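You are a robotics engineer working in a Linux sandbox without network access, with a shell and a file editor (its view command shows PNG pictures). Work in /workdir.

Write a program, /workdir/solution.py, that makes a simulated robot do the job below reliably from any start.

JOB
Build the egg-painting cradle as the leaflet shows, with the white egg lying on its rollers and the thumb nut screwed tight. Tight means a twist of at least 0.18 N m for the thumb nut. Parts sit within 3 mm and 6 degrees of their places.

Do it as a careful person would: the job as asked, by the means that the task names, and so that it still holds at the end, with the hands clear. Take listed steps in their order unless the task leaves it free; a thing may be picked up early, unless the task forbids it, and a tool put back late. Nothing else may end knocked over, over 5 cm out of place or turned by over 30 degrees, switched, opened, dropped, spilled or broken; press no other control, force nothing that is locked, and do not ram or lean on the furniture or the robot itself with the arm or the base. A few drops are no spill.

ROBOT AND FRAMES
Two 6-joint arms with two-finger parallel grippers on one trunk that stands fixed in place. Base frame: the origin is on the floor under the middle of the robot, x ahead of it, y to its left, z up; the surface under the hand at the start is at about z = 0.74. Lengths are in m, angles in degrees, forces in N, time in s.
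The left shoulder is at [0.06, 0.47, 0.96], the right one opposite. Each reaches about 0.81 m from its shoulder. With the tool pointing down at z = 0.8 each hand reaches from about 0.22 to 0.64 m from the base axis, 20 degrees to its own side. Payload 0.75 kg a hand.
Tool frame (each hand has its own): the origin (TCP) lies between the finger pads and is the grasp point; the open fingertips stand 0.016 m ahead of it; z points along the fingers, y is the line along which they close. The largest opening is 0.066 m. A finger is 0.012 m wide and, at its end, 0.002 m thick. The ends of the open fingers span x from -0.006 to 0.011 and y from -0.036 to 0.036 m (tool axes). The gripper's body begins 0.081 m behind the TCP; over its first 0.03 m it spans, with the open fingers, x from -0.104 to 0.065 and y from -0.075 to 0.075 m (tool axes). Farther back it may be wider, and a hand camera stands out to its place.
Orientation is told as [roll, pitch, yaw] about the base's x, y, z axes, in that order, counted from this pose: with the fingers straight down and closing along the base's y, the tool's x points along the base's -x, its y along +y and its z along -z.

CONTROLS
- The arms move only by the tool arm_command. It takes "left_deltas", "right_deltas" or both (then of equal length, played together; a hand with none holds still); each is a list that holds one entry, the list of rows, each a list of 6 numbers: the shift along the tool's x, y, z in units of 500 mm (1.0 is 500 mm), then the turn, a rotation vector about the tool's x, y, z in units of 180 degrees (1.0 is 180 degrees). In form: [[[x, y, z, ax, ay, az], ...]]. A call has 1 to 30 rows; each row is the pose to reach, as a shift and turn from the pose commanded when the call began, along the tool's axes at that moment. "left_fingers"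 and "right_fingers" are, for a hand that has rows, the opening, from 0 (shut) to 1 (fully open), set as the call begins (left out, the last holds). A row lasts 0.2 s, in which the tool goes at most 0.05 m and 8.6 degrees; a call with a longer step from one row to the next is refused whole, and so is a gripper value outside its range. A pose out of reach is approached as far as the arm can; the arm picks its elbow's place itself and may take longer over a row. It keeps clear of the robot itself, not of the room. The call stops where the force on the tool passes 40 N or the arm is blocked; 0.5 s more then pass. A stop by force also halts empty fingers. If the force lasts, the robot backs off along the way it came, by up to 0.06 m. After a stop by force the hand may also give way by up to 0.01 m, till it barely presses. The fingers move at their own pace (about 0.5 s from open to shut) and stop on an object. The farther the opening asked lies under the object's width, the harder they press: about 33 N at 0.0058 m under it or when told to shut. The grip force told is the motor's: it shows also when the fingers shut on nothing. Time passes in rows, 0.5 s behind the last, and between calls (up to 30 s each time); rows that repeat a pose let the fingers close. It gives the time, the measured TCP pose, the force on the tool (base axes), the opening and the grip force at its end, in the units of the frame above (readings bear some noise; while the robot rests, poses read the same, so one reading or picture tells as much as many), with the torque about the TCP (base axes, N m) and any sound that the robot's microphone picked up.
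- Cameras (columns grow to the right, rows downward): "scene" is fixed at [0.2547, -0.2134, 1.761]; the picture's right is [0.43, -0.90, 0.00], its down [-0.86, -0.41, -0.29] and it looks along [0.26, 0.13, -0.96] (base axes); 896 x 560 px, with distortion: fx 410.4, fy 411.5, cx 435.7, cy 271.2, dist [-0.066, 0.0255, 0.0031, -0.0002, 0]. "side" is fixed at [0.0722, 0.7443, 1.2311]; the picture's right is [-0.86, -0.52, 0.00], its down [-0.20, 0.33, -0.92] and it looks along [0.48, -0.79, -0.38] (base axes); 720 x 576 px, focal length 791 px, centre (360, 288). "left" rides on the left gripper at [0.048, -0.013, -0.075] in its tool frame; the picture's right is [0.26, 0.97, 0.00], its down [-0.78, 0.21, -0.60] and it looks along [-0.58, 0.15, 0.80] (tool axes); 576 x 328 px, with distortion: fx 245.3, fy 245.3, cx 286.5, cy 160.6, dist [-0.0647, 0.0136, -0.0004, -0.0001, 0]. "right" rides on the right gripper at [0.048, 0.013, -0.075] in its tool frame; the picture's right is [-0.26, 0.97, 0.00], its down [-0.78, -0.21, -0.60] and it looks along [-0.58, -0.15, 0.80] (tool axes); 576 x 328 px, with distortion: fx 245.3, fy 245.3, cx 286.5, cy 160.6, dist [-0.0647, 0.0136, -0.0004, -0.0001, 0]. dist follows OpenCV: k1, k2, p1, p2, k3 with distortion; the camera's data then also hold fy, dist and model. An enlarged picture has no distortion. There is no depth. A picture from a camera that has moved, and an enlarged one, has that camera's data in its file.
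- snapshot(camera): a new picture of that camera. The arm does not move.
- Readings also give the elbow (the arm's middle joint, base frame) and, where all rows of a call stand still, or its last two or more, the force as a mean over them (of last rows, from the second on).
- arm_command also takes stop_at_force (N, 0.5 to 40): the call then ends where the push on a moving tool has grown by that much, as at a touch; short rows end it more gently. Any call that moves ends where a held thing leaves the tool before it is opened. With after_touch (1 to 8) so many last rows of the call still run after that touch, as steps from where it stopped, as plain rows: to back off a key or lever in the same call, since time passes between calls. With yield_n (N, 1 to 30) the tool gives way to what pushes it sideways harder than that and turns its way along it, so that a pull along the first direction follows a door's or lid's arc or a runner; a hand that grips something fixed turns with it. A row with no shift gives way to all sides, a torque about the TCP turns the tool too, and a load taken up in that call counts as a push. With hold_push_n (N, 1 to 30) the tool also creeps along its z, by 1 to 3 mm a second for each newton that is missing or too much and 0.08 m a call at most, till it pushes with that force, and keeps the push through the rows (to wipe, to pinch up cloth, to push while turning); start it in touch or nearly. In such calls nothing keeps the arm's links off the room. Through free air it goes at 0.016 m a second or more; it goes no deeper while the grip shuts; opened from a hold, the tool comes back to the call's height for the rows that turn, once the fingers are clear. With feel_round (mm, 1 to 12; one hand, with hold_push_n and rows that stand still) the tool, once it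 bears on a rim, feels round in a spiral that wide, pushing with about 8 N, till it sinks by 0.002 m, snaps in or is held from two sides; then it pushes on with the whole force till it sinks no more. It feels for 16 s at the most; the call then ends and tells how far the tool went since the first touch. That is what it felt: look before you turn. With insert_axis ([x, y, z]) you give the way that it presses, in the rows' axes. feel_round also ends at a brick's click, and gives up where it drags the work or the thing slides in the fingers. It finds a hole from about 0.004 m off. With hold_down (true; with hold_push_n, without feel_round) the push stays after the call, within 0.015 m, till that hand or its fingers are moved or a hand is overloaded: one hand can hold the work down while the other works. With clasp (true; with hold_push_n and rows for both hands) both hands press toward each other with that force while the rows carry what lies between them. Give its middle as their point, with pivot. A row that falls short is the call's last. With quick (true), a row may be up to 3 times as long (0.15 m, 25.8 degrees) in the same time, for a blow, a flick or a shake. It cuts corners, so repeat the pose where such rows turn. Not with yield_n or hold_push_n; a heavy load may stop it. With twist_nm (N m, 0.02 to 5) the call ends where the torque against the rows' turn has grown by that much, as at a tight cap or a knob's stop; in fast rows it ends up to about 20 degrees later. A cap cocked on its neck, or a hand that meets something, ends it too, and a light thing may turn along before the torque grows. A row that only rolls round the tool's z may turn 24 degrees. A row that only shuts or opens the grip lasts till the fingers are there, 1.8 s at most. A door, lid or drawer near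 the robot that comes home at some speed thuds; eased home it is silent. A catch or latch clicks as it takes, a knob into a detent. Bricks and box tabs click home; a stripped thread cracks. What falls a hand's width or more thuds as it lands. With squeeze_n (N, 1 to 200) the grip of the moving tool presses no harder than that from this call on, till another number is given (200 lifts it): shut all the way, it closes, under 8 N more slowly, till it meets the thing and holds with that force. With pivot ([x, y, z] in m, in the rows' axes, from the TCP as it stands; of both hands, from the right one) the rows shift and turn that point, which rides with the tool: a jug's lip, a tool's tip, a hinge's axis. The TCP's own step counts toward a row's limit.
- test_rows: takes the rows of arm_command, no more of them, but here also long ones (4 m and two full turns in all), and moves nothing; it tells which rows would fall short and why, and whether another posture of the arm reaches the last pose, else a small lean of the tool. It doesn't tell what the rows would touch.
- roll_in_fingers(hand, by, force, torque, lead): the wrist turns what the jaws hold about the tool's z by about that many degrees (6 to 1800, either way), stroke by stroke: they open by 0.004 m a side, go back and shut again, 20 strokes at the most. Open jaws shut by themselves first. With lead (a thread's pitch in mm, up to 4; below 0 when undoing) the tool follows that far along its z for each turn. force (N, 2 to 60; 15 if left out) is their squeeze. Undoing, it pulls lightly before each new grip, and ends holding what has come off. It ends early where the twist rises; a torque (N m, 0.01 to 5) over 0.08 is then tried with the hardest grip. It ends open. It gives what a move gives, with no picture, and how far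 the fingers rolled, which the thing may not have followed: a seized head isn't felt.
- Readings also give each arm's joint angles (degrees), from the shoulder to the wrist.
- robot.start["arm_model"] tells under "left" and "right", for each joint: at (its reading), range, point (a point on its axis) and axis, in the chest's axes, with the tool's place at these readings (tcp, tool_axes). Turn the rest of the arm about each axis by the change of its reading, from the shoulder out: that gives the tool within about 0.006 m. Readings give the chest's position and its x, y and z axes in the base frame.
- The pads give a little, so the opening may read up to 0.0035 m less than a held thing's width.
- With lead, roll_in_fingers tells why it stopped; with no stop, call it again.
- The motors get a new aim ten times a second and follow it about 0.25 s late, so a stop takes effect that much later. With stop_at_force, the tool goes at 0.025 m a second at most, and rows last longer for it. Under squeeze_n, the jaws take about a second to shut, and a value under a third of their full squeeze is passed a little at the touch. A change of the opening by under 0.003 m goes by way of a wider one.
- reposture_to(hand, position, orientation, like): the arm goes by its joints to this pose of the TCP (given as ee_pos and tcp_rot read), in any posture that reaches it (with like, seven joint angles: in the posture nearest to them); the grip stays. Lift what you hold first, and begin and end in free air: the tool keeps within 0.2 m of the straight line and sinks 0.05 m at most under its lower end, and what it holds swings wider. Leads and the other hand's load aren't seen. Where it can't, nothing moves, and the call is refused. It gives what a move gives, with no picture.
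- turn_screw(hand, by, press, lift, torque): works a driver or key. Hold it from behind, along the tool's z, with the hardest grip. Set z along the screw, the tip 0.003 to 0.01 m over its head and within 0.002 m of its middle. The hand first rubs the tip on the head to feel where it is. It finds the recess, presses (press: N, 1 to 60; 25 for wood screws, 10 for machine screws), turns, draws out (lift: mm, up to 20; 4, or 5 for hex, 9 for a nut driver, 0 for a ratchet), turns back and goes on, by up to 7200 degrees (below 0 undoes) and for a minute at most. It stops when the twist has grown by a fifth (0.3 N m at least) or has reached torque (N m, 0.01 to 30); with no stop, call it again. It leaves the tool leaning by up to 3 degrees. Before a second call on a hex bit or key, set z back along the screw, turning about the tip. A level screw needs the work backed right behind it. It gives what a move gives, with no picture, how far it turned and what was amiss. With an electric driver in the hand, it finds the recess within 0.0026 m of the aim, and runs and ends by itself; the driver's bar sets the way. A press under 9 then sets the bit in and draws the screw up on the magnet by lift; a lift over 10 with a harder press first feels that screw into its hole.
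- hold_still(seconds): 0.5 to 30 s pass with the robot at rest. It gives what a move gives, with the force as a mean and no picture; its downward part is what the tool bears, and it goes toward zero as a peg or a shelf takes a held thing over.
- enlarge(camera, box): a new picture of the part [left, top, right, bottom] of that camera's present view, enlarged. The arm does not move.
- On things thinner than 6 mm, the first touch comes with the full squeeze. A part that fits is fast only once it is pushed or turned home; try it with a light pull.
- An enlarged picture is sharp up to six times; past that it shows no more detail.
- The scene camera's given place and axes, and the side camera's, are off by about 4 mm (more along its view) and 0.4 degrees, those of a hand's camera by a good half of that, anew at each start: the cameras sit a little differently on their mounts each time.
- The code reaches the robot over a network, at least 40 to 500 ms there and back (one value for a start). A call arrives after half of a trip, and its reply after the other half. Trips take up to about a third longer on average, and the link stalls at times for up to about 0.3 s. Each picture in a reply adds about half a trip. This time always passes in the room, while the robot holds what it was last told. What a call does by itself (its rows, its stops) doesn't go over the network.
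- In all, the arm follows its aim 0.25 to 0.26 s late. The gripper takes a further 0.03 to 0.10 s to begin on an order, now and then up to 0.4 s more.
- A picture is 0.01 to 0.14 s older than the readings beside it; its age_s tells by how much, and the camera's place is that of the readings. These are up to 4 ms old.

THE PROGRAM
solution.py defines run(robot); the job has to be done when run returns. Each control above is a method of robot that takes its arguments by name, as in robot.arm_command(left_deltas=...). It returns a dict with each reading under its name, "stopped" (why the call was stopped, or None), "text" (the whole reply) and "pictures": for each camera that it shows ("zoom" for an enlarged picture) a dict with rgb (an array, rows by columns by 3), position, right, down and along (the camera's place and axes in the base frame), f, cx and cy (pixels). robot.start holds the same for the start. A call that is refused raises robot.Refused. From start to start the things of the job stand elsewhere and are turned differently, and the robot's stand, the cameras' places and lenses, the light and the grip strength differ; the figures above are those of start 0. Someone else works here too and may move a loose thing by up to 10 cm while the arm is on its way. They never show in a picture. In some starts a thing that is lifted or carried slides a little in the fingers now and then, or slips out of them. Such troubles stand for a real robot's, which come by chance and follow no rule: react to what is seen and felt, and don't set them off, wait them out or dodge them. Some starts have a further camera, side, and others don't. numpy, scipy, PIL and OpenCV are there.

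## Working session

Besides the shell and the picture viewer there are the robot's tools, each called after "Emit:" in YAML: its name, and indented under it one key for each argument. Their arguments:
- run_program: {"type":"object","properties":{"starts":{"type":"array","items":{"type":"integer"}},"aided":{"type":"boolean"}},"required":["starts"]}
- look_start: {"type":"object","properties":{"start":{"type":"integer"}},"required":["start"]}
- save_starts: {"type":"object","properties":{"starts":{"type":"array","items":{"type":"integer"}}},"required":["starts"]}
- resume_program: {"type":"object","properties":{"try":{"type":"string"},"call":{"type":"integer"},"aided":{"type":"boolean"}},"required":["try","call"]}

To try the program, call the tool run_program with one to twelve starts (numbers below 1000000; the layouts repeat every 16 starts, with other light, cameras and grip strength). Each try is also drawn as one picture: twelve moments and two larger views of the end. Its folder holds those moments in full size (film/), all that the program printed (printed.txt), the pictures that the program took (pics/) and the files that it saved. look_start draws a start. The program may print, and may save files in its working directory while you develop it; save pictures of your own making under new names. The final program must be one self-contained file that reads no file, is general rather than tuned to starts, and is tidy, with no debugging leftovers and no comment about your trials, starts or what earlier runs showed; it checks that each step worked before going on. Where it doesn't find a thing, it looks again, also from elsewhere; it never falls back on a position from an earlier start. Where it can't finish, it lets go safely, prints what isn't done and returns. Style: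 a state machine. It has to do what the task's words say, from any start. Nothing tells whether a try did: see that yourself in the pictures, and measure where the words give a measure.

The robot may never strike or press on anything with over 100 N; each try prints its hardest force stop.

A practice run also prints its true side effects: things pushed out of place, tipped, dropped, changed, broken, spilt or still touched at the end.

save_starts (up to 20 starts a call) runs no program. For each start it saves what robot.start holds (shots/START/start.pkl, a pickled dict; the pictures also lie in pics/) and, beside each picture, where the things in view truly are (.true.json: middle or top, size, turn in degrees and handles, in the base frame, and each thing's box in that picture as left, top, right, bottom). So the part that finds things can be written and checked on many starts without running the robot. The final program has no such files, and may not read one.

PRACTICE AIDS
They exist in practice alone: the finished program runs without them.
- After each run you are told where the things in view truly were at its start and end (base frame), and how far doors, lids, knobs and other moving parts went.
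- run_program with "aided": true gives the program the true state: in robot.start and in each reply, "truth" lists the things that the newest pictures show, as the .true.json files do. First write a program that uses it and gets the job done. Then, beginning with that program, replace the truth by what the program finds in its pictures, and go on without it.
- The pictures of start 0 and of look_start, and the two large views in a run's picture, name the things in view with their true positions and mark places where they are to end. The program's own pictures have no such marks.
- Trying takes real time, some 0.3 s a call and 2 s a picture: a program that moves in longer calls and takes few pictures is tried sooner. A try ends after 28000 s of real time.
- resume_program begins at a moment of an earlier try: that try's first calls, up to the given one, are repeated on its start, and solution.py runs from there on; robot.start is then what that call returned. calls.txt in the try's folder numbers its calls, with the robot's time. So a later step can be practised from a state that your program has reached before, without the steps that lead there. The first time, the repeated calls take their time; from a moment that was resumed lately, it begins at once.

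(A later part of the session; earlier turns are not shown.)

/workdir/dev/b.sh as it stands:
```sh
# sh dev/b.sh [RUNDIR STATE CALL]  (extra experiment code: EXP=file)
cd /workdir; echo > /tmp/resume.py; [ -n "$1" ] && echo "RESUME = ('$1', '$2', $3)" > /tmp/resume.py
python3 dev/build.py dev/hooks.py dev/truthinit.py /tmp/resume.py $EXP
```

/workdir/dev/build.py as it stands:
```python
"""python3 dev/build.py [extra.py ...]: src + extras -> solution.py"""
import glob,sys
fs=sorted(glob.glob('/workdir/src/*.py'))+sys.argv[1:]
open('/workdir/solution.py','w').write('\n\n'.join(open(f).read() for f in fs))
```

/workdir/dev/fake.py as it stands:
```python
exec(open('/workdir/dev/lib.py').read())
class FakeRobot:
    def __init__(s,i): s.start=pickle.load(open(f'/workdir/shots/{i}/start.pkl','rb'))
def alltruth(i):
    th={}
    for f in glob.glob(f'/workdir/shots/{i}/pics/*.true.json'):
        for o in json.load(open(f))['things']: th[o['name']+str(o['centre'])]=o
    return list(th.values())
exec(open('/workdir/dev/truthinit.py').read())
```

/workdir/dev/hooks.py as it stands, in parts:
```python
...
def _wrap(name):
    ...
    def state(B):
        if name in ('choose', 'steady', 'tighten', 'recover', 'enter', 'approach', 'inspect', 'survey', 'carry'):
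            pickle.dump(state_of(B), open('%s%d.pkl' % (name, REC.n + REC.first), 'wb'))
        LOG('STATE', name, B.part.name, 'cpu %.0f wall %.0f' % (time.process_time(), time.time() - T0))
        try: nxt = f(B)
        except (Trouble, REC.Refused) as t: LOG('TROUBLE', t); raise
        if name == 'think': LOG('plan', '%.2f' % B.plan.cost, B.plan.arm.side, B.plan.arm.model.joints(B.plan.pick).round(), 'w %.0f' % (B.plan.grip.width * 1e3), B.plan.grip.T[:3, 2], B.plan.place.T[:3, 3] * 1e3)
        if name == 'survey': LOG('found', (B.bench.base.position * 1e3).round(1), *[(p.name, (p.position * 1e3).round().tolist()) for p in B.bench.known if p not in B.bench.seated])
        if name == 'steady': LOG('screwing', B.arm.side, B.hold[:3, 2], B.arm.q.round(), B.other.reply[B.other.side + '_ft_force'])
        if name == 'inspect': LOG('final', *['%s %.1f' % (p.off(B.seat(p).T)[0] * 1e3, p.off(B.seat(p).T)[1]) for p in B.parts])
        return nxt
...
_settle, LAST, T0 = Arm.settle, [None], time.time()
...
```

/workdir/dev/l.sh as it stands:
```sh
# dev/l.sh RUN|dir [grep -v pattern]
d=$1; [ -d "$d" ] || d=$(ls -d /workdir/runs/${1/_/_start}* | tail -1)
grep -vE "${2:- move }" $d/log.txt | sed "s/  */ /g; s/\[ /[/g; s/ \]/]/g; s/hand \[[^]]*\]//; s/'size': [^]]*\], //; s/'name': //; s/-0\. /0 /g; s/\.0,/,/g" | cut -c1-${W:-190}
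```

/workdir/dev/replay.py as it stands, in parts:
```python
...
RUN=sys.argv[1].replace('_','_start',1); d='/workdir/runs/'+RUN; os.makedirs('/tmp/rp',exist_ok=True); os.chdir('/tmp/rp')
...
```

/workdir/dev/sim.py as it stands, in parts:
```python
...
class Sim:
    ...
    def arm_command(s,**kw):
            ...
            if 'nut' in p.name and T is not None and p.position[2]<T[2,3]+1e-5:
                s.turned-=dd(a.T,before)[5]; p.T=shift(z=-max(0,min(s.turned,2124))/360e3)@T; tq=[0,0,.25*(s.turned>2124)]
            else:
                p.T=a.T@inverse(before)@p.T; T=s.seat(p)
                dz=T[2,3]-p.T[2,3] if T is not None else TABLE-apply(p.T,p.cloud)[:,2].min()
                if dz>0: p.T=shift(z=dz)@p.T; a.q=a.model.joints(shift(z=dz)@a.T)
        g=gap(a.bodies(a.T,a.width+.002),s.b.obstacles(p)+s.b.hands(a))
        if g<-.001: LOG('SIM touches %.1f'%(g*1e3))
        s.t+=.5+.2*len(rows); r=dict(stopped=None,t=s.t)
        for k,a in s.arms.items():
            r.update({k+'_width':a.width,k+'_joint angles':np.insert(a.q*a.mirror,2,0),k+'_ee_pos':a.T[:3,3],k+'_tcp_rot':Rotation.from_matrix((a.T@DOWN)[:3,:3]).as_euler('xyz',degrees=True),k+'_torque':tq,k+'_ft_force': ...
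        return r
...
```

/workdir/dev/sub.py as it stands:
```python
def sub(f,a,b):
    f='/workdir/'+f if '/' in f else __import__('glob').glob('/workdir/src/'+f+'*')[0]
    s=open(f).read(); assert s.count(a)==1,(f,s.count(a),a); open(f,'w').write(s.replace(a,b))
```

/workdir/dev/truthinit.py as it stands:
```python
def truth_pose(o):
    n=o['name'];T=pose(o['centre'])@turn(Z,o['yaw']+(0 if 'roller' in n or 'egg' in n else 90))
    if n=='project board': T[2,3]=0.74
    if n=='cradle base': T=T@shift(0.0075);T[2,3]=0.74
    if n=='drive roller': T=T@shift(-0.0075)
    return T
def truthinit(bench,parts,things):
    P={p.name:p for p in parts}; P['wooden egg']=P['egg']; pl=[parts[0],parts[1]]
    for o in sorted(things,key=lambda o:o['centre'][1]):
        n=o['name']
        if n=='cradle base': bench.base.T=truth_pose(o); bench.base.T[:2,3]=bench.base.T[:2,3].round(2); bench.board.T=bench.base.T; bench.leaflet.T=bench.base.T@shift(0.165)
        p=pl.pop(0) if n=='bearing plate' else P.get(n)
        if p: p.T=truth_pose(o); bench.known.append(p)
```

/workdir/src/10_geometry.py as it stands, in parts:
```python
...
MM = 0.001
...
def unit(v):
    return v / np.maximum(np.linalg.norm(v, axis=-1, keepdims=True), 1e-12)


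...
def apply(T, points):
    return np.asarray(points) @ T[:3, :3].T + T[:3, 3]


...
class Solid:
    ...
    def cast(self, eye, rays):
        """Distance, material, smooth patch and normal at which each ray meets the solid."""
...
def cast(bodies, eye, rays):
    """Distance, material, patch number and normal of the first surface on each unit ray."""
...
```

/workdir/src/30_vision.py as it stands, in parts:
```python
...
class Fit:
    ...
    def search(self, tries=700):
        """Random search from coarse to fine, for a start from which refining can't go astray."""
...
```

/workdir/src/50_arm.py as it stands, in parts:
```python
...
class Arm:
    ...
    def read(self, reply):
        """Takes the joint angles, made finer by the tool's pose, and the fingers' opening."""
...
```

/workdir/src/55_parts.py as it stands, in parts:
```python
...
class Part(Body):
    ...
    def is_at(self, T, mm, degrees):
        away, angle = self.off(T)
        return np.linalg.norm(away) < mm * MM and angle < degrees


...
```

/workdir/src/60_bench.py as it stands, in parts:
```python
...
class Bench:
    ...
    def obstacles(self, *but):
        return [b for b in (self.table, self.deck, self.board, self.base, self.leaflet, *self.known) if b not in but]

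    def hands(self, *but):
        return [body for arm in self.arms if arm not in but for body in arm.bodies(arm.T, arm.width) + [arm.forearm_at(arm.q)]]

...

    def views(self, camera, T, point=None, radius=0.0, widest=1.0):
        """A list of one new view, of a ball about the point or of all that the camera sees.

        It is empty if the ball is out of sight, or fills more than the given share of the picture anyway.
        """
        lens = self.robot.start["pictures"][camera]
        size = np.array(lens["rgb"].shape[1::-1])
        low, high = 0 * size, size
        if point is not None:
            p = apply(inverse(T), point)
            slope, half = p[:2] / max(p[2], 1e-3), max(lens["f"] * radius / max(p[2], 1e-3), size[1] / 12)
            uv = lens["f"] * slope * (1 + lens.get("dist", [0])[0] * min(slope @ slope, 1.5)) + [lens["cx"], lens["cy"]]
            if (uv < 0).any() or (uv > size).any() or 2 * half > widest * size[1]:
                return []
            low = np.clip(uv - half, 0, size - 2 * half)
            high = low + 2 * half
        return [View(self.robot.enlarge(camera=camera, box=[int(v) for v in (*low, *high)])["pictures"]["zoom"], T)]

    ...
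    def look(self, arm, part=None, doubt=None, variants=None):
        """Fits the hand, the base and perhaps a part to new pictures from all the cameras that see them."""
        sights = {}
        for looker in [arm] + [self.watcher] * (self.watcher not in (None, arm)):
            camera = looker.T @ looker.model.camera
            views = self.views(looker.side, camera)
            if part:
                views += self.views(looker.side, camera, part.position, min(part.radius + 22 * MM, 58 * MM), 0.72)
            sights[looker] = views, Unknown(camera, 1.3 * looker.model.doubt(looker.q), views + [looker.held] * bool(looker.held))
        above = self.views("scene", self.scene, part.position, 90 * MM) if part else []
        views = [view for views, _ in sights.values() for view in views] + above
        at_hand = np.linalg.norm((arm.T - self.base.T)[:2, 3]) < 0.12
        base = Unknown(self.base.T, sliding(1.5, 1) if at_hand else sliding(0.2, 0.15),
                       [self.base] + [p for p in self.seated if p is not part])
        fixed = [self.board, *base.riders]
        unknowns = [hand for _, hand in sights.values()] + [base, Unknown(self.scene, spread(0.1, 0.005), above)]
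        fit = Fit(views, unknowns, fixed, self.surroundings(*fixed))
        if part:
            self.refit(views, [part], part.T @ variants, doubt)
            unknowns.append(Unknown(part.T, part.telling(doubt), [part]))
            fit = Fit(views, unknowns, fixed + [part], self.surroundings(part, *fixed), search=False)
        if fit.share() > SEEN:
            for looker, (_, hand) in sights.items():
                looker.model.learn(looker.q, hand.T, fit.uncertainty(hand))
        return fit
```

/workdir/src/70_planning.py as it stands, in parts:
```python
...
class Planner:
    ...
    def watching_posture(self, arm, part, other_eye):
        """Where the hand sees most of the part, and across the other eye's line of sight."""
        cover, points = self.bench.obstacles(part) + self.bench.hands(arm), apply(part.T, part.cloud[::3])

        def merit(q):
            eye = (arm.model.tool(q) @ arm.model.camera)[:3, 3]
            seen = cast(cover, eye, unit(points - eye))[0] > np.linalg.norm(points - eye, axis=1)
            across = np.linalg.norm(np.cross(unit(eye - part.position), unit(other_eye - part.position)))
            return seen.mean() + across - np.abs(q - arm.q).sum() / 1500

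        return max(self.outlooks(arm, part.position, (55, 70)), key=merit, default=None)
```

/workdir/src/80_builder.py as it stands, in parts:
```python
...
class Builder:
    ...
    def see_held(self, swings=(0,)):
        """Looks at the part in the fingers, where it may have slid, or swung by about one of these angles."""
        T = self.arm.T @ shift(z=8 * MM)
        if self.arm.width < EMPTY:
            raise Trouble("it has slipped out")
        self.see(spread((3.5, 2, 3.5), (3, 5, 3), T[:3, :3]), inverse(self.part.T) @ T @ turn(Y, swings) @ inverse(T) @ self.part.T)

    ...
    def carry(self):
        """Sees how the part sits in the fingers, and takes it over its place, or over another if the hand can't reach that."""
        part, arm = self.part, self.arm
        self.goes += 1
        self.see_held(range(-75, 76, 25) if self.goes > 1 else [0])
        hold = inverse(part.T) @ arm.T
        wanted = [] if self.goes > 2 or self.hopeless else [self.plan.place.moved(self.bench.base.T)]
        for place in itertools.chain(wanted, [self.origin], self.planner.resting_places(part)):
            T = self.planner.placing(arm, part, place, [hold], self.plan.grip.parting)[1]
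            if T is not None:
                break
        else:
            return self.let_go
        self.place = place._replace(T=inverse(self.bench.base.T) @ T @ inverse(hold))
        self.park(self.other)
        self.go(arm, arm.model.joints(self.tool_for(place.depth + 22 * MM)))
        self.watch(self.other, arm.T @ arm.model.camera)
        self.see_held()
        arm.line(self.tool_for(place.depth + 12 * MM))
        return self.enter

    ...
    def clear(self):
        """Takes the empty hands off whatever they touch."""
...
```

View /tmp/m.png

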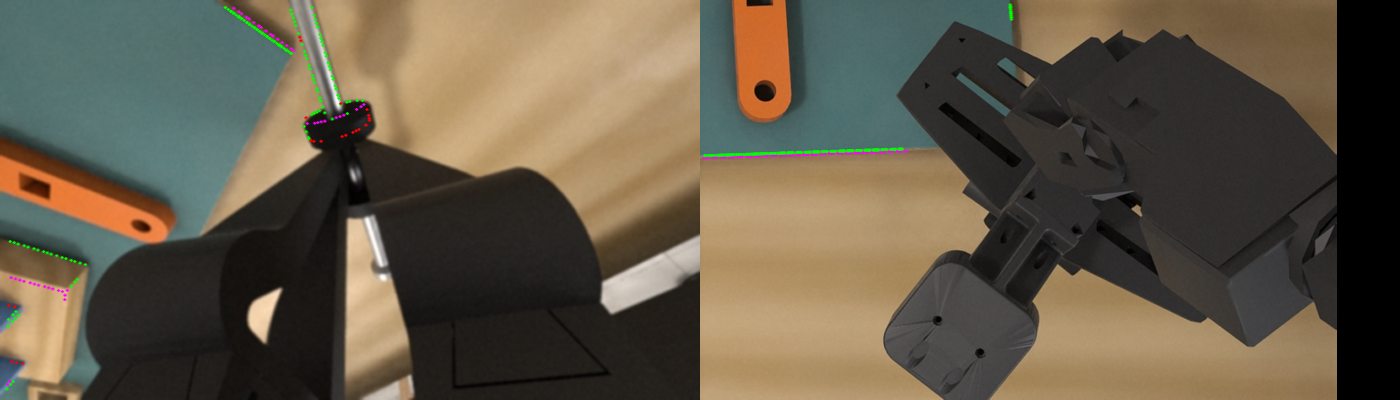

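```bash
cd /workdir && python3 - <<'E'
exec(open('/workdir/dev/sub.py').read())
sub('80','''        self.goes += 1
        self.see_held(range(-75, 76, 25) if self.goes > 1 else [0])
''','''        self.goes, believed = self.goes + 1, part.T
        self.see_held(range(-75, 76, 25) if self.goes > 1 else [0])
        if part.is_at(believed, 8, 12):
            part.T = believed
''')
sub('80','''        """Sees how the part sits in the fingers, and takes it over its place, or over another if the hand can't reach that."""''',
'''        """Takes the part over its place, or over another if it has swung so far in the fingers that the hand can't reach that.

        The hand's own camera tells only of a gross swing; the fine measure is taken with the other hand's help.
        """''')
sub('70','''        cover, points = self.bench.obstacles(part) + self.bench.hands(arm), apply(part.T, part.cloud[::3])

''','')
sub('70','''            seen = cast(cover, eye, unit(points - eye))[0] > np.linalg.norm(points - eye, axis=1)
''','')
sub('70','seen.mean() + across','self.bench.exposure(part, eye, arm) + across')
sub('60','''    def views(self''','''    def exposure(self, part, eye, *but):
        """How much of the part is hidden from the eye neither by things nor by hands, these arms' aside."""
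        sights = apply(part.T, part.cloud[::3]) - eye
        return np.mean(cast(self.obstacles(part) + self.hands(*but), eye, unit(sights))[0] > np.linalg.norm(sights, axis=1))

    def views(self''')
sub('60','''        above = self.views("scene", self.scene, part.position, 90 * MM) if part else []
''','''        exposed = part and self.exposure(part, self.scene[:3, 3]) > 0.15
        above = self.views("scene", self.scene, part.position, 90 * MM) if exposed else []
''')
E
sed -i "s/B.plan.place.T\[:3, 3\] \* 1e3/(B.plan.place.T[:3, 3] * 1e3).round()/" dev/hooks.py; sed -i "s/r=dict(stopped=None,t=s.t)/r=dict(stopped=None,t=s.t,text='')/" dev/sim.py
export OPENBLAS_NUM_THREADS=1; (timeout 560 python3 dev/sim.py 12 > /tmp/o12 2>&1 &  timeout 560 python3 /tmp/t2.py 0 1 2 3 4 5 6 7 8 9 10 11 13 14 | cut -d'|' -f1; wait); cat /tmp/o12;  bash dev/l.sh /tmp/sim12 ' move | look | off | shut ' | tail -12
```

```text
0 l3.4/55 l0.4/24 r4.3/10(0 w15 e66,53) r2.7/0(31 w20 e69,59) l1.2/10 r4.1/55 r3.0/50 
1 l3.4/55 l0.4/24 r3.5/10(0 w15 e86,53) r2.7/0(0 w48 e107,53) l1.2/10 r4.1/55 l1.5/45 
2 l1.2/50 l0.2/19 r2.1/0(0 w20 e93,49) r1.8/0(0 w20 e69,52) l1.1/0 r2.6/55 r1.6/45 
3 l1.2/50 l0.2/19 r2.6/0(0 w20 e65,49) r1.6/0(0 w20 e87,52) l0.9/10 r2.6/55 r1.8/45 
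4 l3.4/55 l0.4/24 r4.3/10(0 w15 e66,53) r2.7/0(31 w20 e70,59) l1.2/10 r4.1/55 r3.0/50 
5 l1.2/45>r0.6/35 l1.2/49 r0.6/0(0 w20 e101,73) r1.0/9(-31 w20 e64,66) l0.5/19>r0.8/0 r1.1/45 r0.6/29 
6 l1.2/49>r0.6/35 l1.2/49 r0.7/0(0 w20 e72,73) r0.3/0(0 w20 e77,65) r1.8/10 r1.1/45 r0.6/29 
7 l3.4/55 l0.4/24 r5.2/19(48 w15 e48,65)>l1.5/0(0 w20 e105,54) l1.5/0(0 w20 e69,55) l1.1/10 r4.1/55 r2.8/50 
8 l0.5/29>r1.4/49 l0.5/24 r1.4/0(0 w20 e75,64) r0.8/0(0 w20 e79,65) l4.5/0 r1.4/45 r1.0/40 
9 l1.3/55 l0.2/19 r2.6/0(0 w20 e65,49) r1.6/0(0 w20 e88,52) l0.9/10 r2.6/55 l0.9/40 
10 l1.3/50 l0.2/19 r2.6/0(0 w20 e65,49) r1.6/0(0 w20 e92,52) l0.9/10 r2.6/55 l0.9/40 
11 l0.9/44>r0.2/25 l3.3/54 r1.0/0(0 w20 e87,59) r1.2/0(0 w20 e59,61) l2.1/29 r1.4/50 r1.0/40 
13 l3.4/55 l0.4/24 r3.5/10(0 w15 e80,53) l1.6/0(0 w20 e68,55) l1.6/10 r4.1/55 l1.5/45 
14 l0.5/29>r1.4/49 l0.5/24 r1.2/0(0 w20 e102,64) r0.7/0(0 w20 e83,65) l1.8/10 r1.4/45 r1.0/40 
Done: the cradle is built and its nut took 0.25 N m.
[([-0.0, 0.0, 0.0], 0), ([0.0, -0.0, 0.0], 0), ([0.0, -0.0, 0.0], 0), ([0.0, 0.0, 0.0], 0), ([0.0, 0.0, 0.0], 1), ([0.0, 0.0, 0.0], 0), ([0.0, 0.0, -6.0], 0)]
766 1176 stroke 1800.0 [0 0 -0.] drift [-0.18 -0.36 -5.] 0.0
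775 1192 stroke 1850.0 [0 0 -0.] drift [-0.14 -0.32 -5.14] 0.0
784 1208 stroke 1900.0 [0 0 -0.] drift [-0.16 -0.3 -5.28] 0.1
793 1224 stroke 1950.0 [0 0 -0.] drift [-0.11 -0.3 -5.42] 0.1
802 1240 stroke 2000.0 [0 0 -0.] drift [-0.07 -0.33 -5.56] 0.1
811 1256 stroke 2050.0 [0 0 -0.] drift [-0.07 -0.34 -5.69] 0.1
818 1265 stroke 2066.6666666666665 [0.25] drift [-0.13 -0.31 -5.7] 0.1
818 1265 STATE tighten thumb nut cpu 208 wall 206
834 1289 stroke 2116.6666666666665 [0.25 0.25 0.25 0.25 0.25 0.25 0.25 0.25 0.25 0.25] drift [-0.15 -0.3 -5.7] 0.1
834 1289 STATE inspect thumb nut cpu 209 wall 207
846 1308 final [0.04 -0.05 -0.07] 0.1 [0.15 -0.06 -0.22] 0.2 [0.02 -0.01 -0.05] 0.1 [0.03 0.01 -0.07] 0.0 [0.05 -0.05 -0.1] 0.2 [0.07 -0.02 -0.04] 0.1 [0.07 -0.03 -5.94] 0.0
846 1308 STATE leave thumb nut cpu 215 wall 213
```

```bash
cd /workdir && sh dev/b.sh
```

```text
(no output)
```

Emit:
run_program:
  starts: [44,39,37,50]
  aided: true

```text
start 44: the program ran to its end; ended at 2394 s after 1064 calls; force stops 0; side effects: none; picture: runs/020_start44/film.png
truly, at the start (base frame, m): bearing plate middle [0.64, 0.195, 0.777], turned -90.0 degrees; bearing plate middle [0.64, 0.135, 0.777], turned -90.0 degrees; plain roller middle [0.438, -0.253, 0.751], turned 169.0 degrees; drive roller middle [0.54, -0.35, 0.751], turned 20.0 degrees; wooden egg middle [0.318, 0.038, 0.762], turned -46.0 degrees; pen guide middle [0.535, -0.18, 0.751], turned -90.0 degrees; thumb nut middle [0.486, -0.128, 0.753], turned 135.0 degrees; egg-shaped soap middle [0.52, 0.64, 0.749], turned -170.0 degrees
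truly, at the end (base frame, m): bearing plate middle [0.577, 0.024, 0.784], turned -87.0 degrees; bearing plate middle [0.582, -0.076, 0.784], turned 93.0 degrees; plain roller middle [0.597, -0.024, 0.804], turned -87.0 degrees; drive roller middle [0.562, -0.034, 0.804], turned -87.0 degrees; wooden egg middle [0.579, -0.025, 0.83], turned -89.0 degrees; pen guide middle [0.616, -0.024, 0.871], turned -86.0 degrees; thumb nut middle [0.626, -0.023, 0.883], turned 49.0 degrees; egg-shaped soap middle [0.52, 0.64, 0.749], turned -170.0 degrees
thumb nut: it isn't screwed down yet
Done: the cradle is built and its nut took 0.47 N m.

start 39: the program ran to its end; ended at 894 s after 414 calls; force stops 0; side effects: none; picture: runs/020_start39/film.png
truly, at the start (base frame, m): bearing plate middle [0.59, 0.245, 0.777], turned -90.0 degrees; bearing plate middle [0.59, 0.185, 0.777], turned -90.0 degrees; plain roller middle [0.679, -0.118, 0.751], turned 93.0 degrees; drive roller middle [0.379, -0.021, 0.753], turned -7.0 degrees; wooden egg middle [0.492, 0.27, 0.768], turned 82.0 degrees; pen guide middle [0.485, -0.13, 0.751], turned -90.0 degrees; thumb nut middle [0.424, -0.256, 0.75], turned -14.0 degrees; cradle base middle [0.532, 0.03, 0.815], turned -90.0 degrees; project board middle [0.54, 0.03, 0.754], turned -90.0 degrees
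truly, at the end (base frame, m): bearing plate middle [0.591, 0.245, 0.777], turned -90.0 degrees; bearing plate middle [0.325, 0.145, 0.769], turned 135.0 degrees; plain roller middle [0.679, -0.118, 0.751], turned 93.0 degrees; drive roller middle [0.379, -0.023, 0.753], turned -7.0 degrees; wooden egg middle [0.493, 0.27, 0.768], turned 82.0 degrees; pen guide middle [0.486, -0.13, 0.751], turned -90.0 degrees; thumb nut middle [0.425, -0.257, 0.75], turned -17.0 degrees; egg-shaped soap middle [0.47, 0.69, 0.749], turned -170.0 degrees
right plate: it doesn't go in
right plate: it isn't down in its place
right plate: it isn't down in its place
right plate: it isn't down in its place
right plate: it isn't down in its place
right plate: it isn't down in its place
Not done: the right plate isn't in its place; the left plate isn't in its place; the plain roller isn't in its place; the drive roller isn't in its place; the egg isn't in its place; the pen guide isn't in its place; the thumb nut isn't in its place; the thumb nut isn't tight

start 37: the program ran to its end; ended at 1677 s after 833 calls; force stops 0; side effects: none; picture: runs/020_start37/film.png
truly, at the start (base frame, m): bearing plate middle [0.54, 0.145, 0.777], turned -90.0 degrees; bearing plate middle [0.54, 0.085, 0.777], turned -90.0 degrees; plain roller middle [0.465, -0.338, 0.757], turned 120.0 degrees; drive roller middle [0.59, -0.363, 0.751], turned 16.0 degrees; wooden egg middle [0.577, 0.191, 0.768], turned 167.0 degrees; pen guide middle [0.435, -0.23, 0.751], turned -90.0 degrees; thumb nut middle [0.383, -0.323, 0.753], turned -20.0 degrees; cradle base middle [0.483, -0.07, 0.815], turned -90.0 degrees; project board middle [0.49, -0.07, 0.754], turned -90.0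 degrees
truly, at the end (base frame, m): bearing plate middle [0.474, -0.022, 0.784], turned -91.0 degrees; bearing plate middle [0.473, -0.122, 0.784], turned -91.0 degrees; plain roller middle [0.491, -0.072, 0.804], turned -91.0 degrees; drive roller middle [0.456, -0.079, 0.804], turned -91.0 degrees; wooden egg middle [0.473, -0.071, 0.83], turned -91.0 degrees; pen guide middle [0.511, -0.073, 0.871], turned -92.0 degrees; thumb nut middle [0.521, -0.073, 0.883], turned 62.0 degrees; egg-shaped soap middle [0.42, 0.59, 0.749], turned -170.0 degrees
right plate: it isn't down in its place
Done: the cradle is built and its nut took 0.42 N m.

start 50: the program ran to its end; ended at 1690 s after 1037 calls; force stops 0; side effects: none; picture: runs/020_start50/film.png
truly, at the start (base frame, m): bearing plate middle [0.54, 0.245, 0.777], turned -90.0 degrees; bearing plate middle [0.54, 0.185, 0.777], turned -90.0 degrees; plain roller middle [0.467, -0.272, 0.751], turned -169.0 degrees; drive roller middle [0.523, -0.168, 0.763], turned -90.0 degrees; wooden egg middle [0.498, 0.307, 0.768], turned -178.0 degrees; pen guide middle [0.435, -0.13, 0.751], turned -90.0 degrees; thumb nut middle [0.376, -0.184, 0.753], turned -122.0 degrees; cradle base middle [0.482, 0.03, 0.815], turned -90.0 degrees; project board middle [0.49, 0.03, 0.754], turned -90.0 degrees
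truly, at the end (base frame, m): bearing plate middle [0.476, 0.078, 0.784], turned -91.0 degrees; bearing plate middle [0.474, -0.022, 0.784], turned -91.0 degrees; plain roller middle [0.493, 0.026, 0.804], turned -91.0 degrees; drive roller middle [0.458, 0.019, 0.804], turned -91.0 degrees; wooden egg middle [0.475, 0.026, 0.83], turned -92.0 degrees; pen guide middle [0.512, 0.027, 0.871], turned -89.0 degrees; thumb nut middle [0.522, 0.027, 0.883], turned -85.0 degrees; egg-shaped soap middle [0.42, 0.69, 0.749], turned -170.0 degrees
right plate: it doesn't go in
right plate: it isn't down in its place
left plate: it doesn't go in
plain roller: it doesn't sit right
drive roller: it isn't down in its place
Not done: the right plate isn't in its place
```

```bash
cd /workdir
cat > dev/s.sh <<'E'
# dev/s.sh RUN FROM TO [drop pattern]
W=250 bash /workdir/dev/l.sh $1 "${4:- move | look | STATE (choose|grip|carry|approach|think)}" | awk -v a=$2 -v b=$3 '$1>=a && $1<=b {$2=""; print}' | sed 's/board //; s/cpu.*wall/w/; s/vs truth/vs/; s/dq \[[^]]*\] //; s/  */ /g; s/\([0-9]\.[0-9]\)[0-9]\+\( \|\]\)/\1\2/g' | cut -c1-${W:-150}
E
bash dev/s.sh 020_39 30 250 'STATE (choose|grip|carry|approach|think)' | head -150
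```

```text
30 move right err [-0.3 1.1 1.1] F [-1.7, -0.1, 0.3] w 66.0
31 look right 0.9 base 0.7 [-0.0 0.0 -0.0]
32 move right err [2.1 0.7 -0.] F [3.2, 5.8, 1.0] w 66.0
33 look right 0.9 base 0.7 [0.1 0 0.0]
34 move right err [-0.4 -0.0 -0.4] F [-0.3, 0.1, -0.7] w 66.0
34 STATE locate right plate w 75
35 move left err [-0.1 0.5 1.4] F [-5.7, 0.2, -1.0] w 66.0
38 look left 0.9 base 0.7 [0.0 -0.1 0.0] right plate 0.8 [-5.7 -5.2 13.7 -0.8 1.6 0.5]
38 off [65.0 204.9 -5.7] 0.5 w 66.0 vs [-5.3 2.1 0.3] 90
38 refit right plate 0.85/0/777.3 0.84/0/777.3
38 plan 4.2 left [-40. 47. 91. 105. 30. -123.] w 8 [0.8 0. -0.5] [-15. -50. 43.]
40 move left err [1.1 0.4 3.3] F [1.4, 0.1, -1.0] w 22.0
42 look left 0.9 base 0.9 [0.0 -0.0 0.0] right plate 0.9 [0.0 0.0 -0.0 0.2 0.2 -0.0]
42 off [65. 205.0 -5.7] 0.3 w 22.0 vs [-5.3 2.2 0.2] 90
43 move left err [-1.0 -0.1 -0.5] F [-1.4, 0.7, 1.2] w 22.0
44 move left err [-0.4 0.9 -0.9] F [-2.7, 3.2, 0.4] w 22.0
45 move left err [-0.0 -0.9 -0.5] F [0, -1, -1.2] w 22.0
46 move left err [-0.0 -0.3 0.3] F [-1.7, 0.5, 0.0] w 22.0
47 shut 6.8 33.2 err [-0.1 -0.2 0.2]
48 move left err [-0.5 0.5 -2.2] F [1.8, -1.2, -1.0] w 6.8
50 look left 0.9 base 0.9 [0.0 0.0 -0.0] right plate 0.9 [0.3 0.3 -1.1 0. 0.1 0.2]
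50 off [64.7 205.7 20.8] 0.7 w 6.8 vs [-4.6 3.0 -1.1] 90
52 move left err [-0.4 0.4 -1.7] F [0.3, -1.2, -1.8] w 6.8
53 move right err [-1.4 0.0 3.] F [4.7, 0.6, 0.0] w 66.0
56 look left 0.9 base 0.8 [0.0 0.0 0.1] right plate 0.8 [0.7 0.0 -0.0 0.5 -0.3 0.1]
56 off [0.0 0.5 32.2] 0.7 w 6.8 vs [-5.0 1.8 -0.7] 90
57 move left err [1.8 0.7 -0.9] F [-1.8, 4.6, -0.4] w 6.8
57 STATE enter right plate w 111
58 move left err [0.4 -0.7 1.5] F [-0.7, 1.8, -1.3] w 6.8
61 look left 0.9 base 0.7 [-0.1 -0.0 -0.0] right plate 0.7 [-0.7 -0.0 -1.2 0.3 0.5 0.2]
61 off [0.0 -0.6 16.2] 0.4 w 6.8 vs [-5.3 2.5 -0.7] 90
62 move left err [0.5 0.0 -0.4] F [-2, 4.1, -0.5] w 6.8
63 move left err [-1.5 -1.4 0.2] F [4.3, -9.7, -3.2] w 6.8
64 move left err [-0.4 -0.3 2.7] F [-4, 6.7, 1.7] w 6.8
65 move left err [0.5 -1.8 4.5] F [0.1, 0.7, -0.3] w 6.8
69 look left 0.8 base 0.8 [0.1 0.0 0.0] right plate 0.8 [0.5 0.1 0.4 -0.6 -0.3 -0.1]
69 off [1.2 -1.7 21.0] 1.4 w 6.8 vs [-4.9 2.4 -0.9] 90
70 move left err [-1.5 1.1 -2.1] F [5.2, -10.1, -2.6] w 6.8
71 move left err [-0.4 -0.2 1.6] F [-0.8, 3, -0.7] w 6.8
72 move left err [0.6 -0.4 2.4] F [-5.7, 9.4, 0.4] w 6.8
73 move left err [-0.9 0.6 -2.1] F [-3.7, 6, -0.6] w 6.8
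74 move left err [-0.2 0.0 -0.4] F [-1.7, 3.5, -1.1] w 6.8
75 move left err [0.5 -1.8 3.5] F [3.2, -4, -0.5] w 6.8
76 move left err [-0.1 0.8 -3.5] F [-2.1, 3.4, 0.5] w 6.8
79 look left 0.9 base 0.7 [-0.1 0.0 -0.0] right plate 0.7 [0.2 -0.0 0.3 0.5 -0.1 -0.0]
79 off [0.0 0.8 12.7] 0.8 w 6.8 vs [-5.3 2.0 -1.2] 90
80 move left err [0.7 -0.5 -2.1] F [4.4, -9.1, -2.2] w 6.8
81 move left err [-0.4 -1.1 0.9] F [-5, 8.7, -0.4] w 6.8
82 move left err [-0.6 1.1 -2.0] F [4.2, -8.2, -3.2] w 6.8
83 move left err [-0.6 0.4 -0.5] F [-2.6, 5.2, -0.4] w 6.8
84 move left err [-0.0 -0.6 2.4] F [-2.6, 5.3, -1.3] w 6.8
85 move left err [1.4 -0.9 3.3] F [2.7, -5.8, -0.8] w 6.8
86 move left err [-0.1 0.6 0.8] F [-4.3, 6.4, 0.1] w 6.8
89 look left 0.9 base 0.7 [-0.2 0.1 -0.0] right plate 0.7 [0.0 -0.0 0.6 -2.4 -0.0 0.2]
89 off [0.2 0.4 17.4] 2.4 w 6.8 vs [-5.5 2.8 -0.5] 90
90 move left err [-0.4 -0.4 1.3] F [-3.2, 7.7, 0.0] w 6.8
91 move left err [-0.4 -0.0 -2.5] F [-0.8, 2.9, 0.6] w 6.8
92 move left err [0.4 -0.0 1.7] F [-0.5, -0.1, -0.8] w 6.8
93 move left err [-0.2 -0.4 0.6] F [2.6, -6.3, -2.5] w 6.8
94 move left err [0.7 -0.1 3.2] F [0.5, -0.1, -0.7] w 6.8
95 move left err [-0.1 -0.3 2.8] F [4.3, -7.7, -1.8] w 6.8
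96 move left err [0.0 0. 1.0] F [5.2, -10, -1.8] w 6.8
99 look left 0.9 base 0.7 [-0.3 0.2 -0.2] right plate 0.7 [-0.2 1.4 -0.9 -0.6 0.3 0.4]
99 off [0.4 1.1 16.1] 1.2 w 6.8 vs [-4.7 2.8 -0.8] 90
100 move left err [-0.4 -1.8 1.6] F [4.8, -9.1, -2.5] w 6.8
101 move left err [-0.1 -0.7 1.9] F [-4.7, 9.2, 0.5] w 6.8
102 move left err [-0.2 -0.2 0.3] F [-4.8, 8.3, 0.4] w 6.8
103 move left err [0.2 -1.9 1.6] F [-2.3, 3.5, -0.2] w 6.8
104 move left err [1.3 -1.0 3.6] F [-4.4, 9.2, 1.1] w 6.8
105 move left err [0.6 -0.9 0.2] F [-0.9, 1.3, -1.2] w 6.8
108 look left 0.9 base 0.7 [0.1 0.0 0.0] right plate 0.6 [-0.1 -0.4 -0.2 0.2 -0.0 -0.1]
108 off [0.3 -1.4 15.9] 0.3 w 6.8 vs [-4.6 3.2 -1.0] 91
109 move left err [0.8 0.8 -0.9] F [0.6, -0.4, -1.5] w 6.8
110 move left err [0.6 0.3 0.5] F [-1.1, 3.2, -0.3] w 6.8
111 move left err [-0.9 1.8 -3.4] F [0.4, 1.2, -1.4] w 6.8
112 move left err [0.1 0.0 0.7] F [-5.6, 9.5, 0.3] w 6.8
113 move left err [0.9 -1.3 2.5] F [-5.4, 9.3, 1.5] w 6.8
114 move left err [1.0 -1.1 3.6] F [-3.3, 6.7, 0.6] w 6.8
114 TROUBLE it doesn't go in
114 STATE recover right plate w 189
115 move left err [-0.1 0 1.8] F [-0.3, 0.6, 0.5] w 6.8
118 refit right plate 0.85/0/826.4 0.85/0/826.4 0.84/0/826.4 0.45/90/823.5 0.32/90/839.4 0.10/48/826.4 0.06/51/831.8
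118 look left 0.9 base 0.8 [0.1 -0.0 0.0] right plate 0.8 [0.2 -1.2 -0.0 2.7 -0.3 -0.6]
118 off [0.9 -2.5 43.2] 2.7 w 6.8 vs [-4.7 2.0 -0.7] 90
119 move right err [1.5 0.1 -0.0] F [2.2, -0.9, -0.2] w 66.0
120 move right err [-0.2 -0.5 -0.1] F [3, -0.4, -0.1] w 66.0
123 look left 0.9 base 0.8 [-0.1 0.1 0.] right plate 0.8 [0.9 -1.4 2.9 2.9 -0.5 -0.7]
123 off [1.8 -2.8 46.2] 2.9 w 6.8 vs [-5.0 1.8 -0.7] 90
124 move left err [1.3 0.9 -0.8] F [-4.2, 8, 0.0] w 6.8
124 STATE enter right plate w 210
125 move left err [0.9 -0.6 2.6] F [4.4, -8.2, -2.0] w 6.8
129 look left 0.8 base 0.8 [0.0 -0.0 0.0] right plate 0.7 [-1.1 0.8 -3.2 -0.5 0.5 0.5]
129 off [-0.0 0.1 15.4] 1.2 w 6.8 vs [-4.8 1.8 -0.5] 90
130 move left err [-1.3 0.1 0.3] F [-3.6, 6.9, -1.1] w 6.8
131 move left err [-0.1 -0.7 0.7] F [-2.6, 4, -0.2] w 6.8
132 move left err [0.0 0.4 0.7] F [-4.6, 8, 0.4] w 6.8
133 move left err [-0.3 -0.3 0.1] F [-4, 9.6, 0.5] w 6.8
134 move left err [0.5 -0.9 2.1] F [-3.7, 6.4, 1.3] w 6.8
134 STATE lower right plate w 223
135 move left err [0.4 -0.8 2.9] F [-4.9, 6.4, 2.4] w 6.8
136 move left err [1.5 -1.7 6.4] F [0.7, 0.7, 1.4] w 6.8
137 move left err [1.4 -2.1 9.1] F [-6, 7.7, 6.0] w 6.8
138 move left err [1.8 -2.2 12.1] F [0, -5, 3.1] w 6.8
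139 move left err [2.5 -2.7 13.3] F [-1.1, -2.9, 5.7] w 6.8
143 look left 0.8 base 0.8 [1.1 -1.4 0.4] right plate 0.8 [-0.2 -0.1 0.8 0.4 0.6 0.1]
143 off [1.2 -1.3 10.9] 0.6 w 6.8 vs [-5.0 2.7 -1.0] 90
143 TROUBLE it isn't down in its place
143 STATE recover right plate w 241
144 move left err [0.1 -0.2 0.1] F [-4.2, 7.8, 0.2] w 6.8
147 refit right plate 0.83/0/824.3 0.82/0/824.4 0.82/0/824.4 0.59/90/837.5 0.35/90/839.5 0.12/58/830.0 0.10/54/824.3
147 look left 0.9 base 0.8 [0.1 -0.0 -0.0] right plate 0.8 [0.4 -0.3 0.2 0.2 -0.1 -0.4]
147 off [1.6 -1.9 41.4] 1.0 w 6.8 vs [-5.5 2.0 -0.5] 89
148 move right err [0.3 1.0 -2.2] F [1, 0.6, -1.5] w 66.0
150 move left err [-0.4 -1.1 -2.3] F [0.2, -0.7, -1.0] w 6.8
152 look left 0.9 base 0.9 [-0.0 -0.0 -0.0] right plate 0.9 [1.1 0.0 -0.4 -0.8 0.3 -0.0]
152 off [64.6 205.1 25.3] 1.2 w 6.8 vs [-4.6 3.1 -1.6] 90
153 move left err [-1.0 -0.1 0.6] F [0.3, 0.4, -0.2] w 6.8
153 STATE enter right plate w 265
154 move left err [-0.6 1.2 0.2] F [-2, 2.1, -0.6] w 6.8
156 look left 0.9 base 0.9 [-0.0 0.0 -0.0] right plate 0.9 [0.1 0.1 -0.1 -0.0 -0.0 0.0]
156 off [63.5 207.4 10.3] 0.5 w 6.8 vs [-4.7 2.4 -1.6] 90
157 move left err [0.2 0.0 2.0] F [-0.3, -0.5, -0.9] w 6.8
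158 move left err [0.3 -0.3 -0.3] F [1.4, -0.8, -1.6] w 6.8
159 move left err [0.1 -0.2 1.7] F [1.1, -2.3, -0.3] w 6.8
160 move left err [0.3 1.0 1.4] F [-1.8, 0.2, 0.1] w 6.8
160 STATE lower right plate w 275
161 move left err [0.0 0.4 0.8] F [2.6, -0.2, -2.2] w 6.8
162 move left err [1.2 -0.1 4.5] F [-2.2, 1, 2.4] w 6.8
163 move left err [1.8 -0.8 7.9] F [-3.2, 2.3, 5.5] w 6.8
164 move left err [2.8 -1.3 10.9] F [-3.9, 1.2, 4.5] w 6.8
165 move left err [3.1 -1.5 12.1] F [-2.4, 1.2, 4.6] w 6.8
167 look left 0.9 base 0.9 [-0.1 0.0 -0.0] right plate 0.9 [-1.5 0.5 -0.3 0.4 0.7 0.0]
167 off [66.1 205.1 2.9] 0.3 w 6.8 vs [-6.4 3.2 -1.0] 91
167 TROUBLE it isn't down in its place
167 STATE recover right plate w 287
168 move left err [-1.1 0.4 -1.1] F [-1.2, 0.6, -0.6] w 6.8
168 STATE let_go right plate w 290
169 move left err [-1.2 1. -1.2] F [-2.8, 2.8, -0.7] w 6.8
170 move left err [1.0 -0.0 1.6] F [0.3, -1.5, -0.1] w 6.8
170 STATE recover right plate w 293
171 move left err [0.0 -0.0 0.1] F [-1, 0.5, -2.3] w 6.8
173 move left err [1.2 -0.4 0.7] F [-0.7, 1.4, -0.4] w 16.7
173 STATE survey right plate w 297
175 move left err [1.1 -1. -2.7] F [-0.6, -2, -1.4] w 16.7
178 found [537. 30.6 740.] ('thumb nut', [420, -256, 746.0]) ('pen guide', [481, -129, 753.0]) ('egg', [487, 270, 772.0]) ('drive roller', [366, -21, 
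178 STATE locate right plate w 312
179 move left err [-0.3 -0.0 0.6] F [-2.4, -0.9, -1.7] w 16.7
183 look left 0.9 base 0.8 [-0.3 -0.0 0.0] right plate 0.7 [-5.7 -5.1 14.1 -0.5 0.6 0.5]
183 off [64.5 205.6 -5.5] 0.6 w 66.0 vs [-5.7 2.1 0.4] 270
183 refit right plate 0.73/0/777.4 0.73/0/777.4
```

```bash
cd /workdir && cat > dev/pecks.py <<'E'
import sys,re,glob,numpy as np
np.set_printoptions(precision=1,suppress=True)
for r in sys.argv[1:]:
    L=open('/workdir/runs/'+r.replace('_','_start')+'/log.txt').read().split('\n'); inn=False; mv=[]; out=[]
    def flush(ok):
        if len(mv)>=3: out.append(('+' if ok else '-')+'|'.join(','.join('%.1f'%x for x in m) for m in (mv[-3:] if ok else mv[-4:-1])))
        mv.clear()
    for l in L:
        if 'STATE enter' in l: inn=True; name=l.split()[0]+' '+' '.join(l.split()[4:6]); mv=[]; out=[]
        elif inn and ' move ' in l: mv.append(np.array(re.search(r'err \[([^]]*)\]',l)[1].split(),float))
        elif inn and ' off ' in l: flush(0)
        elif inn and ('STATE' in l):
            flush('lower' in l); inn=False
            if 'egg' not in name: print(r,name,*out)
E
python3 dev/pecks.py 019_38 020_37 020_44 020_50
```

```text
019_38 57 right plate +0.1,-0.2,0.2|0.2,-0.5,-1.6|0.5,-0.9,1.5
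019_38 107 right plate -0.2,0.0,0.3|-0.1,-0.8,0.3|1.2,0.8,2.5 +0.1,-0.6,0.0|-0.0,0.2,1.0|-0.4,-0.1,1.0
019_38 167 left plate +0.1,-0.1,-0.1|-0.2,-0.8,0.1|0.1,-0.6,-0.5
019_38 221 plain roller +-0.0,-0.1,0.3|-1.0,-0.8,-1.5|0.4,0.1,1.2
019_38 268 drive roller +1.6,0.3,-0.0|-0.8,1.4,-0.6|-0.2,1.2,0.0
019_38 425 pen guide -0.5,1.7,2.4|0.2,0.1,-0.3|1.0,0.6,3.1 +0.2,-0.2,0.5|-0.5,-1.0,0.5|0.2,-0.4,1.5
019_38 487 thumb nut +1.5,0.2,-0.5|0.5,0.5,-0.5|0.4,0.2,-0.8
020_37 58 right plate +-0.4,-0.2,0.3|0.3,-0.9,-0.4|-0.0,-0.5,1.4
020_37 107 right plate +-0.2,-0.5,-0.5|0.1,1.0,0.8|0.2,0.3,1.7
020_37 140 right plate --0.7,1.2,0.1|-0.5,-0.2,-0.4|0.6,0.8,2.6 +-0.1,-0.6,0.0|0.3,0.1,1.4|0.2,0.4,1.9
020_37 202 left plate --0.1,-0.3,-0.6|-0.1,0.3,-0.8|0.8,-0.7,4.2 +-0.2,0.6,0.4|0.9,-1.2,0.8|-0.1,0.6,0.1
020_37 264 plain roller +0.2,-0.0,0.1|-0.2,0.5,-1.9|0.0,0.5,0.8
020_37 313 drive roller +-0.1,-0.4,0.2|0.9,0.1,-0.6|-0.1,-0.4,0.5
020_37 455 pen guide -0.4,0.1,0.5|-0.1,1.0,1.8|0.6,1.2,3.3 +-0.6,-0.3,-0.6|0.4,0.0,-0.8|-0.1,-0.6,-1.1
020_37 517 thumb nut +0.1,-0.2,-0.5|0.2,0.3,-0.7|0.7,0.4,2.2
020_44 59 right plate
020_44 103 right plate -0.8,0.0,1.1|-0.3,0.1,-0.7|-0.1,0.9,2.6 -0.4,0.3,0.7|-0.2,-0.2,-0.1|-0.2,0.0,2.2 +-0.3,0.0,0.1|0.9,-0.6,0.4|-0.4,0.6,1.4
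020_44 169 left plate +0.1,0.0,0.1|0.6,-0.1,-0.1|-0.5,0.4,-0.8
020_44 220 plain roller --0.2,-0.6,-1.1|-0.1,0.6,0.5|0.2,0.7,3.3 +1.3,0.6,3.3|0.3,1.6,2.3|0.2,0.8,-0.3
020_44 287 drive roller +0.7,-0.4,-0.6|0.6,0.2,-0.5|0.6,0.9,1.4
020_44 389 pen guide -1.3,1.3,4.9|-0.1,-0.8,-2.1|0.1,-0.8,2.5 +-0.2,-0.2,-1.6|0.4,-0.2,0.9|-0.4,-0.2,-3.3
020_44 450 thumb nut -0.1,-1.1,-2.1|0.0,1.3,5.7|0.9,0.8,7.1 +-0.1,0.1,-0.1|-0.5,-0.2,0.9|-0.2,-0.8,1.9
020_50 57 right plate -0.3,-0.1,0.7|0.1,-0.3,0.1|0.7,-1.0,2.2 -0.7,0.6,-2.0|-0.2,-0.2,1.8|0.1,-1.9,3.1 -0.2,-0.1,0.9|0.5,-0.5,1.0|0.4,-1.9,3.1 -0.3,-1.9,2.6|1.4,1.6,0.8|1.4,0.8,3.7 -0.2,-0.4,-0.7|0.6,0.3,0.8|1.3,-0.7,4.0 -0.1,-0.4,0.4|0.4,-0.5,1.0
020_50 126 right plate -0.2,-0.6,0.2|0.3,-0.3,-0.1|0.5,-0.3,2.6 -0.5,-0.2,-0.6|-0.1,-0.9,2.0|0.6,-0.4,2.2 +-1.6,-0.0,-1.6|0.3,0.9,0.1|0.1,-0.3,2.0
020_50 174 right plate +0.3,-0.6,0.6|-0.6,0.3,-1.4|-0.1,0.1,-0.6
020_50 219 right plate +-0.3,0.3,0.0|-0.4,-0.1,0.8|0.2,-0.3,1.8
020_50 270 left plate -0.3,0.3,-0.7|-0.3,0.6,0.2|0.8,-1.0,2.5 -0.8,0.5,0.4|-0.9,1.0,0.1|0.3,-0.4,2.4 --0.4,0.3,0.6|-1.0,0.8,1.0|0.0,-0.4,2.8 -1.8,-1.3,2.3|0.1,1.2,1.6|0.9,-0.5,2.6 --0.1,0.3,-0.5|0.9,-0.6,2.4|0.6,-2.1,3.2 -0.4,-0.3,-0.3|-1.2,0.3,0.1
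020_50 342 left plate --0.0,-0.2,-0.6|-0.4,-0.3,1.1|0.8,-0.9,2.9 +0.2,0.3,-0.1|0.3,0.4,-0.4|0.3,-0.0,1.5
020_50 400 plain roller +-0.6,0.3,-0.1|0.5,1.1,4.4|-0.1,-0.7,0.6
020_50 460 plain roller +0.3,-0.0,-0.3|-1.3,1.8,-1.2|-0.5,-0.8,0.8
020_50 510 drive roller +-0.5,0.2,-0.3|-1.0,-0.5,-4.0|0.5,-0.0,-0.0
020_50 543 drive roller +0.4,0.2,0.6|0.3,-0.4,-0.4|-0.1,1.2,-1.1
020_50 637 pen guide -0.1,1.7,-0.1|0.3,0.4,-0.4|0.5,0.7,4.0 -0.2,-0.1,0.8|1.3,2.2,6.9|0.7,1.9,7.1 +-0.3,-1.8,-2.2|0.7,1.5,3.2|-0.3,0.5,-0.3
020_50 707 thumb nut -0.2,0.3,-3.9|0.1,1.1,-0.2|0.8,0.9,3.8 +0.5,-0.3,-1.8|-0.8,-0.7,-0.1|0.7,-0.5,2.1
```

```bash
cd /workdir && H=400 python3 dev/ov.py 020_39 89 ; bash dev/s.sh 020_50 55 130 ' move | STATE '| sed 's/look left//'
```

```text
56  0.9 base 0.8 [-0.1 -0.0 -0.0] right plate 0.8 [1.5 -1.8 1.4 -0.6 -0.1 0.5]
56 off [3.8 -2.7 40.0] 1.0 w 6.6 vs [5.9 7.7 -0.9] -90
62  0.9 base 0.8 [-0.1 0.0 -0.0] right plate 0.7 [-0.6 0.7 -1.0 0.0 -0.2 0.5]
62 off [-1.1 1.4 13.7] 0.5 w 6.6 vs [4.7 6.9 -0.3] -90
72  0.9 base 0.8 [0.1 -0.0 0.0] right plate 0.8 [-0.0 -0.8 0.8 -2.0 0.1 -0.6]
72 off [0.0 -0.0 12.5] 2.0 w 6.6 vs [5.1 6.4 0.5] 270
83  0.9 base 0.8 [-0.2 0.3 -0.1] right plate 0.8 [-0.1 -0.0 -0.2 -0.6 -0.0 -0.1]
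83 off [-0.6 1.2 16.0] 0.7 w 6.6 vs [5.0 6.1 0.0] 270
91  0.8 base 0.8 [-0.0 -0.0 0.0] right plate 0.8 [0.0 0.0 -0.1 0.2 -0.0 -0.2]
91 off [-0.9 0.1 12.8] 0.7 w 6.6 vs [4.7 5.9 -0.1] 269
102  0.8 base 0.8 [0.0 0.0 -0.] right plate 0.7 [-0.0 0.1 0.0 0.4 -0.0 -0.1]
102 off [0.4 1.7 14.1] 0.7 w 6.6 vs [5.1 6.6 0.1] 270
110  0.8 base 0.8 [-0.0 -0.0 -0.0] right plate 0.7 [0.0 0.1 0.3 0.1 0.1 0.3]
110 off [-0.0 1.8 14.4] 0.7 w 6.6 vs [4.6 6.6 -0.5] -90
113 TROUBLE it doesn't go in
118 refit right plate 0.81/0/818.3 0.79/2/818.8 0.79/2/818.8 0.37/90/816.1 0.21/46/819.9 0.20/70/824.1 0.11/48/813.1
118  0.9 base 0.9 [-0.8 0.9 -0.4] right plate 0.8 [0.5 0.1 -0.3 -0.1 0.0 -0.2]
118 off [0.4 -2.6 35.7] 0.6 w 6.6 vs [4.8 6.2 -0.2] 269
125  0.9 base 0.8 [0.0 -0.0 -0.0] right plate 0.8 [0.7 0.3 0.2 1.9 0.3 0.3]
125 off [0.5 1.2 34.0] 1.9 w 6.6 vs [4.9 7.1 -0.9] 271
```

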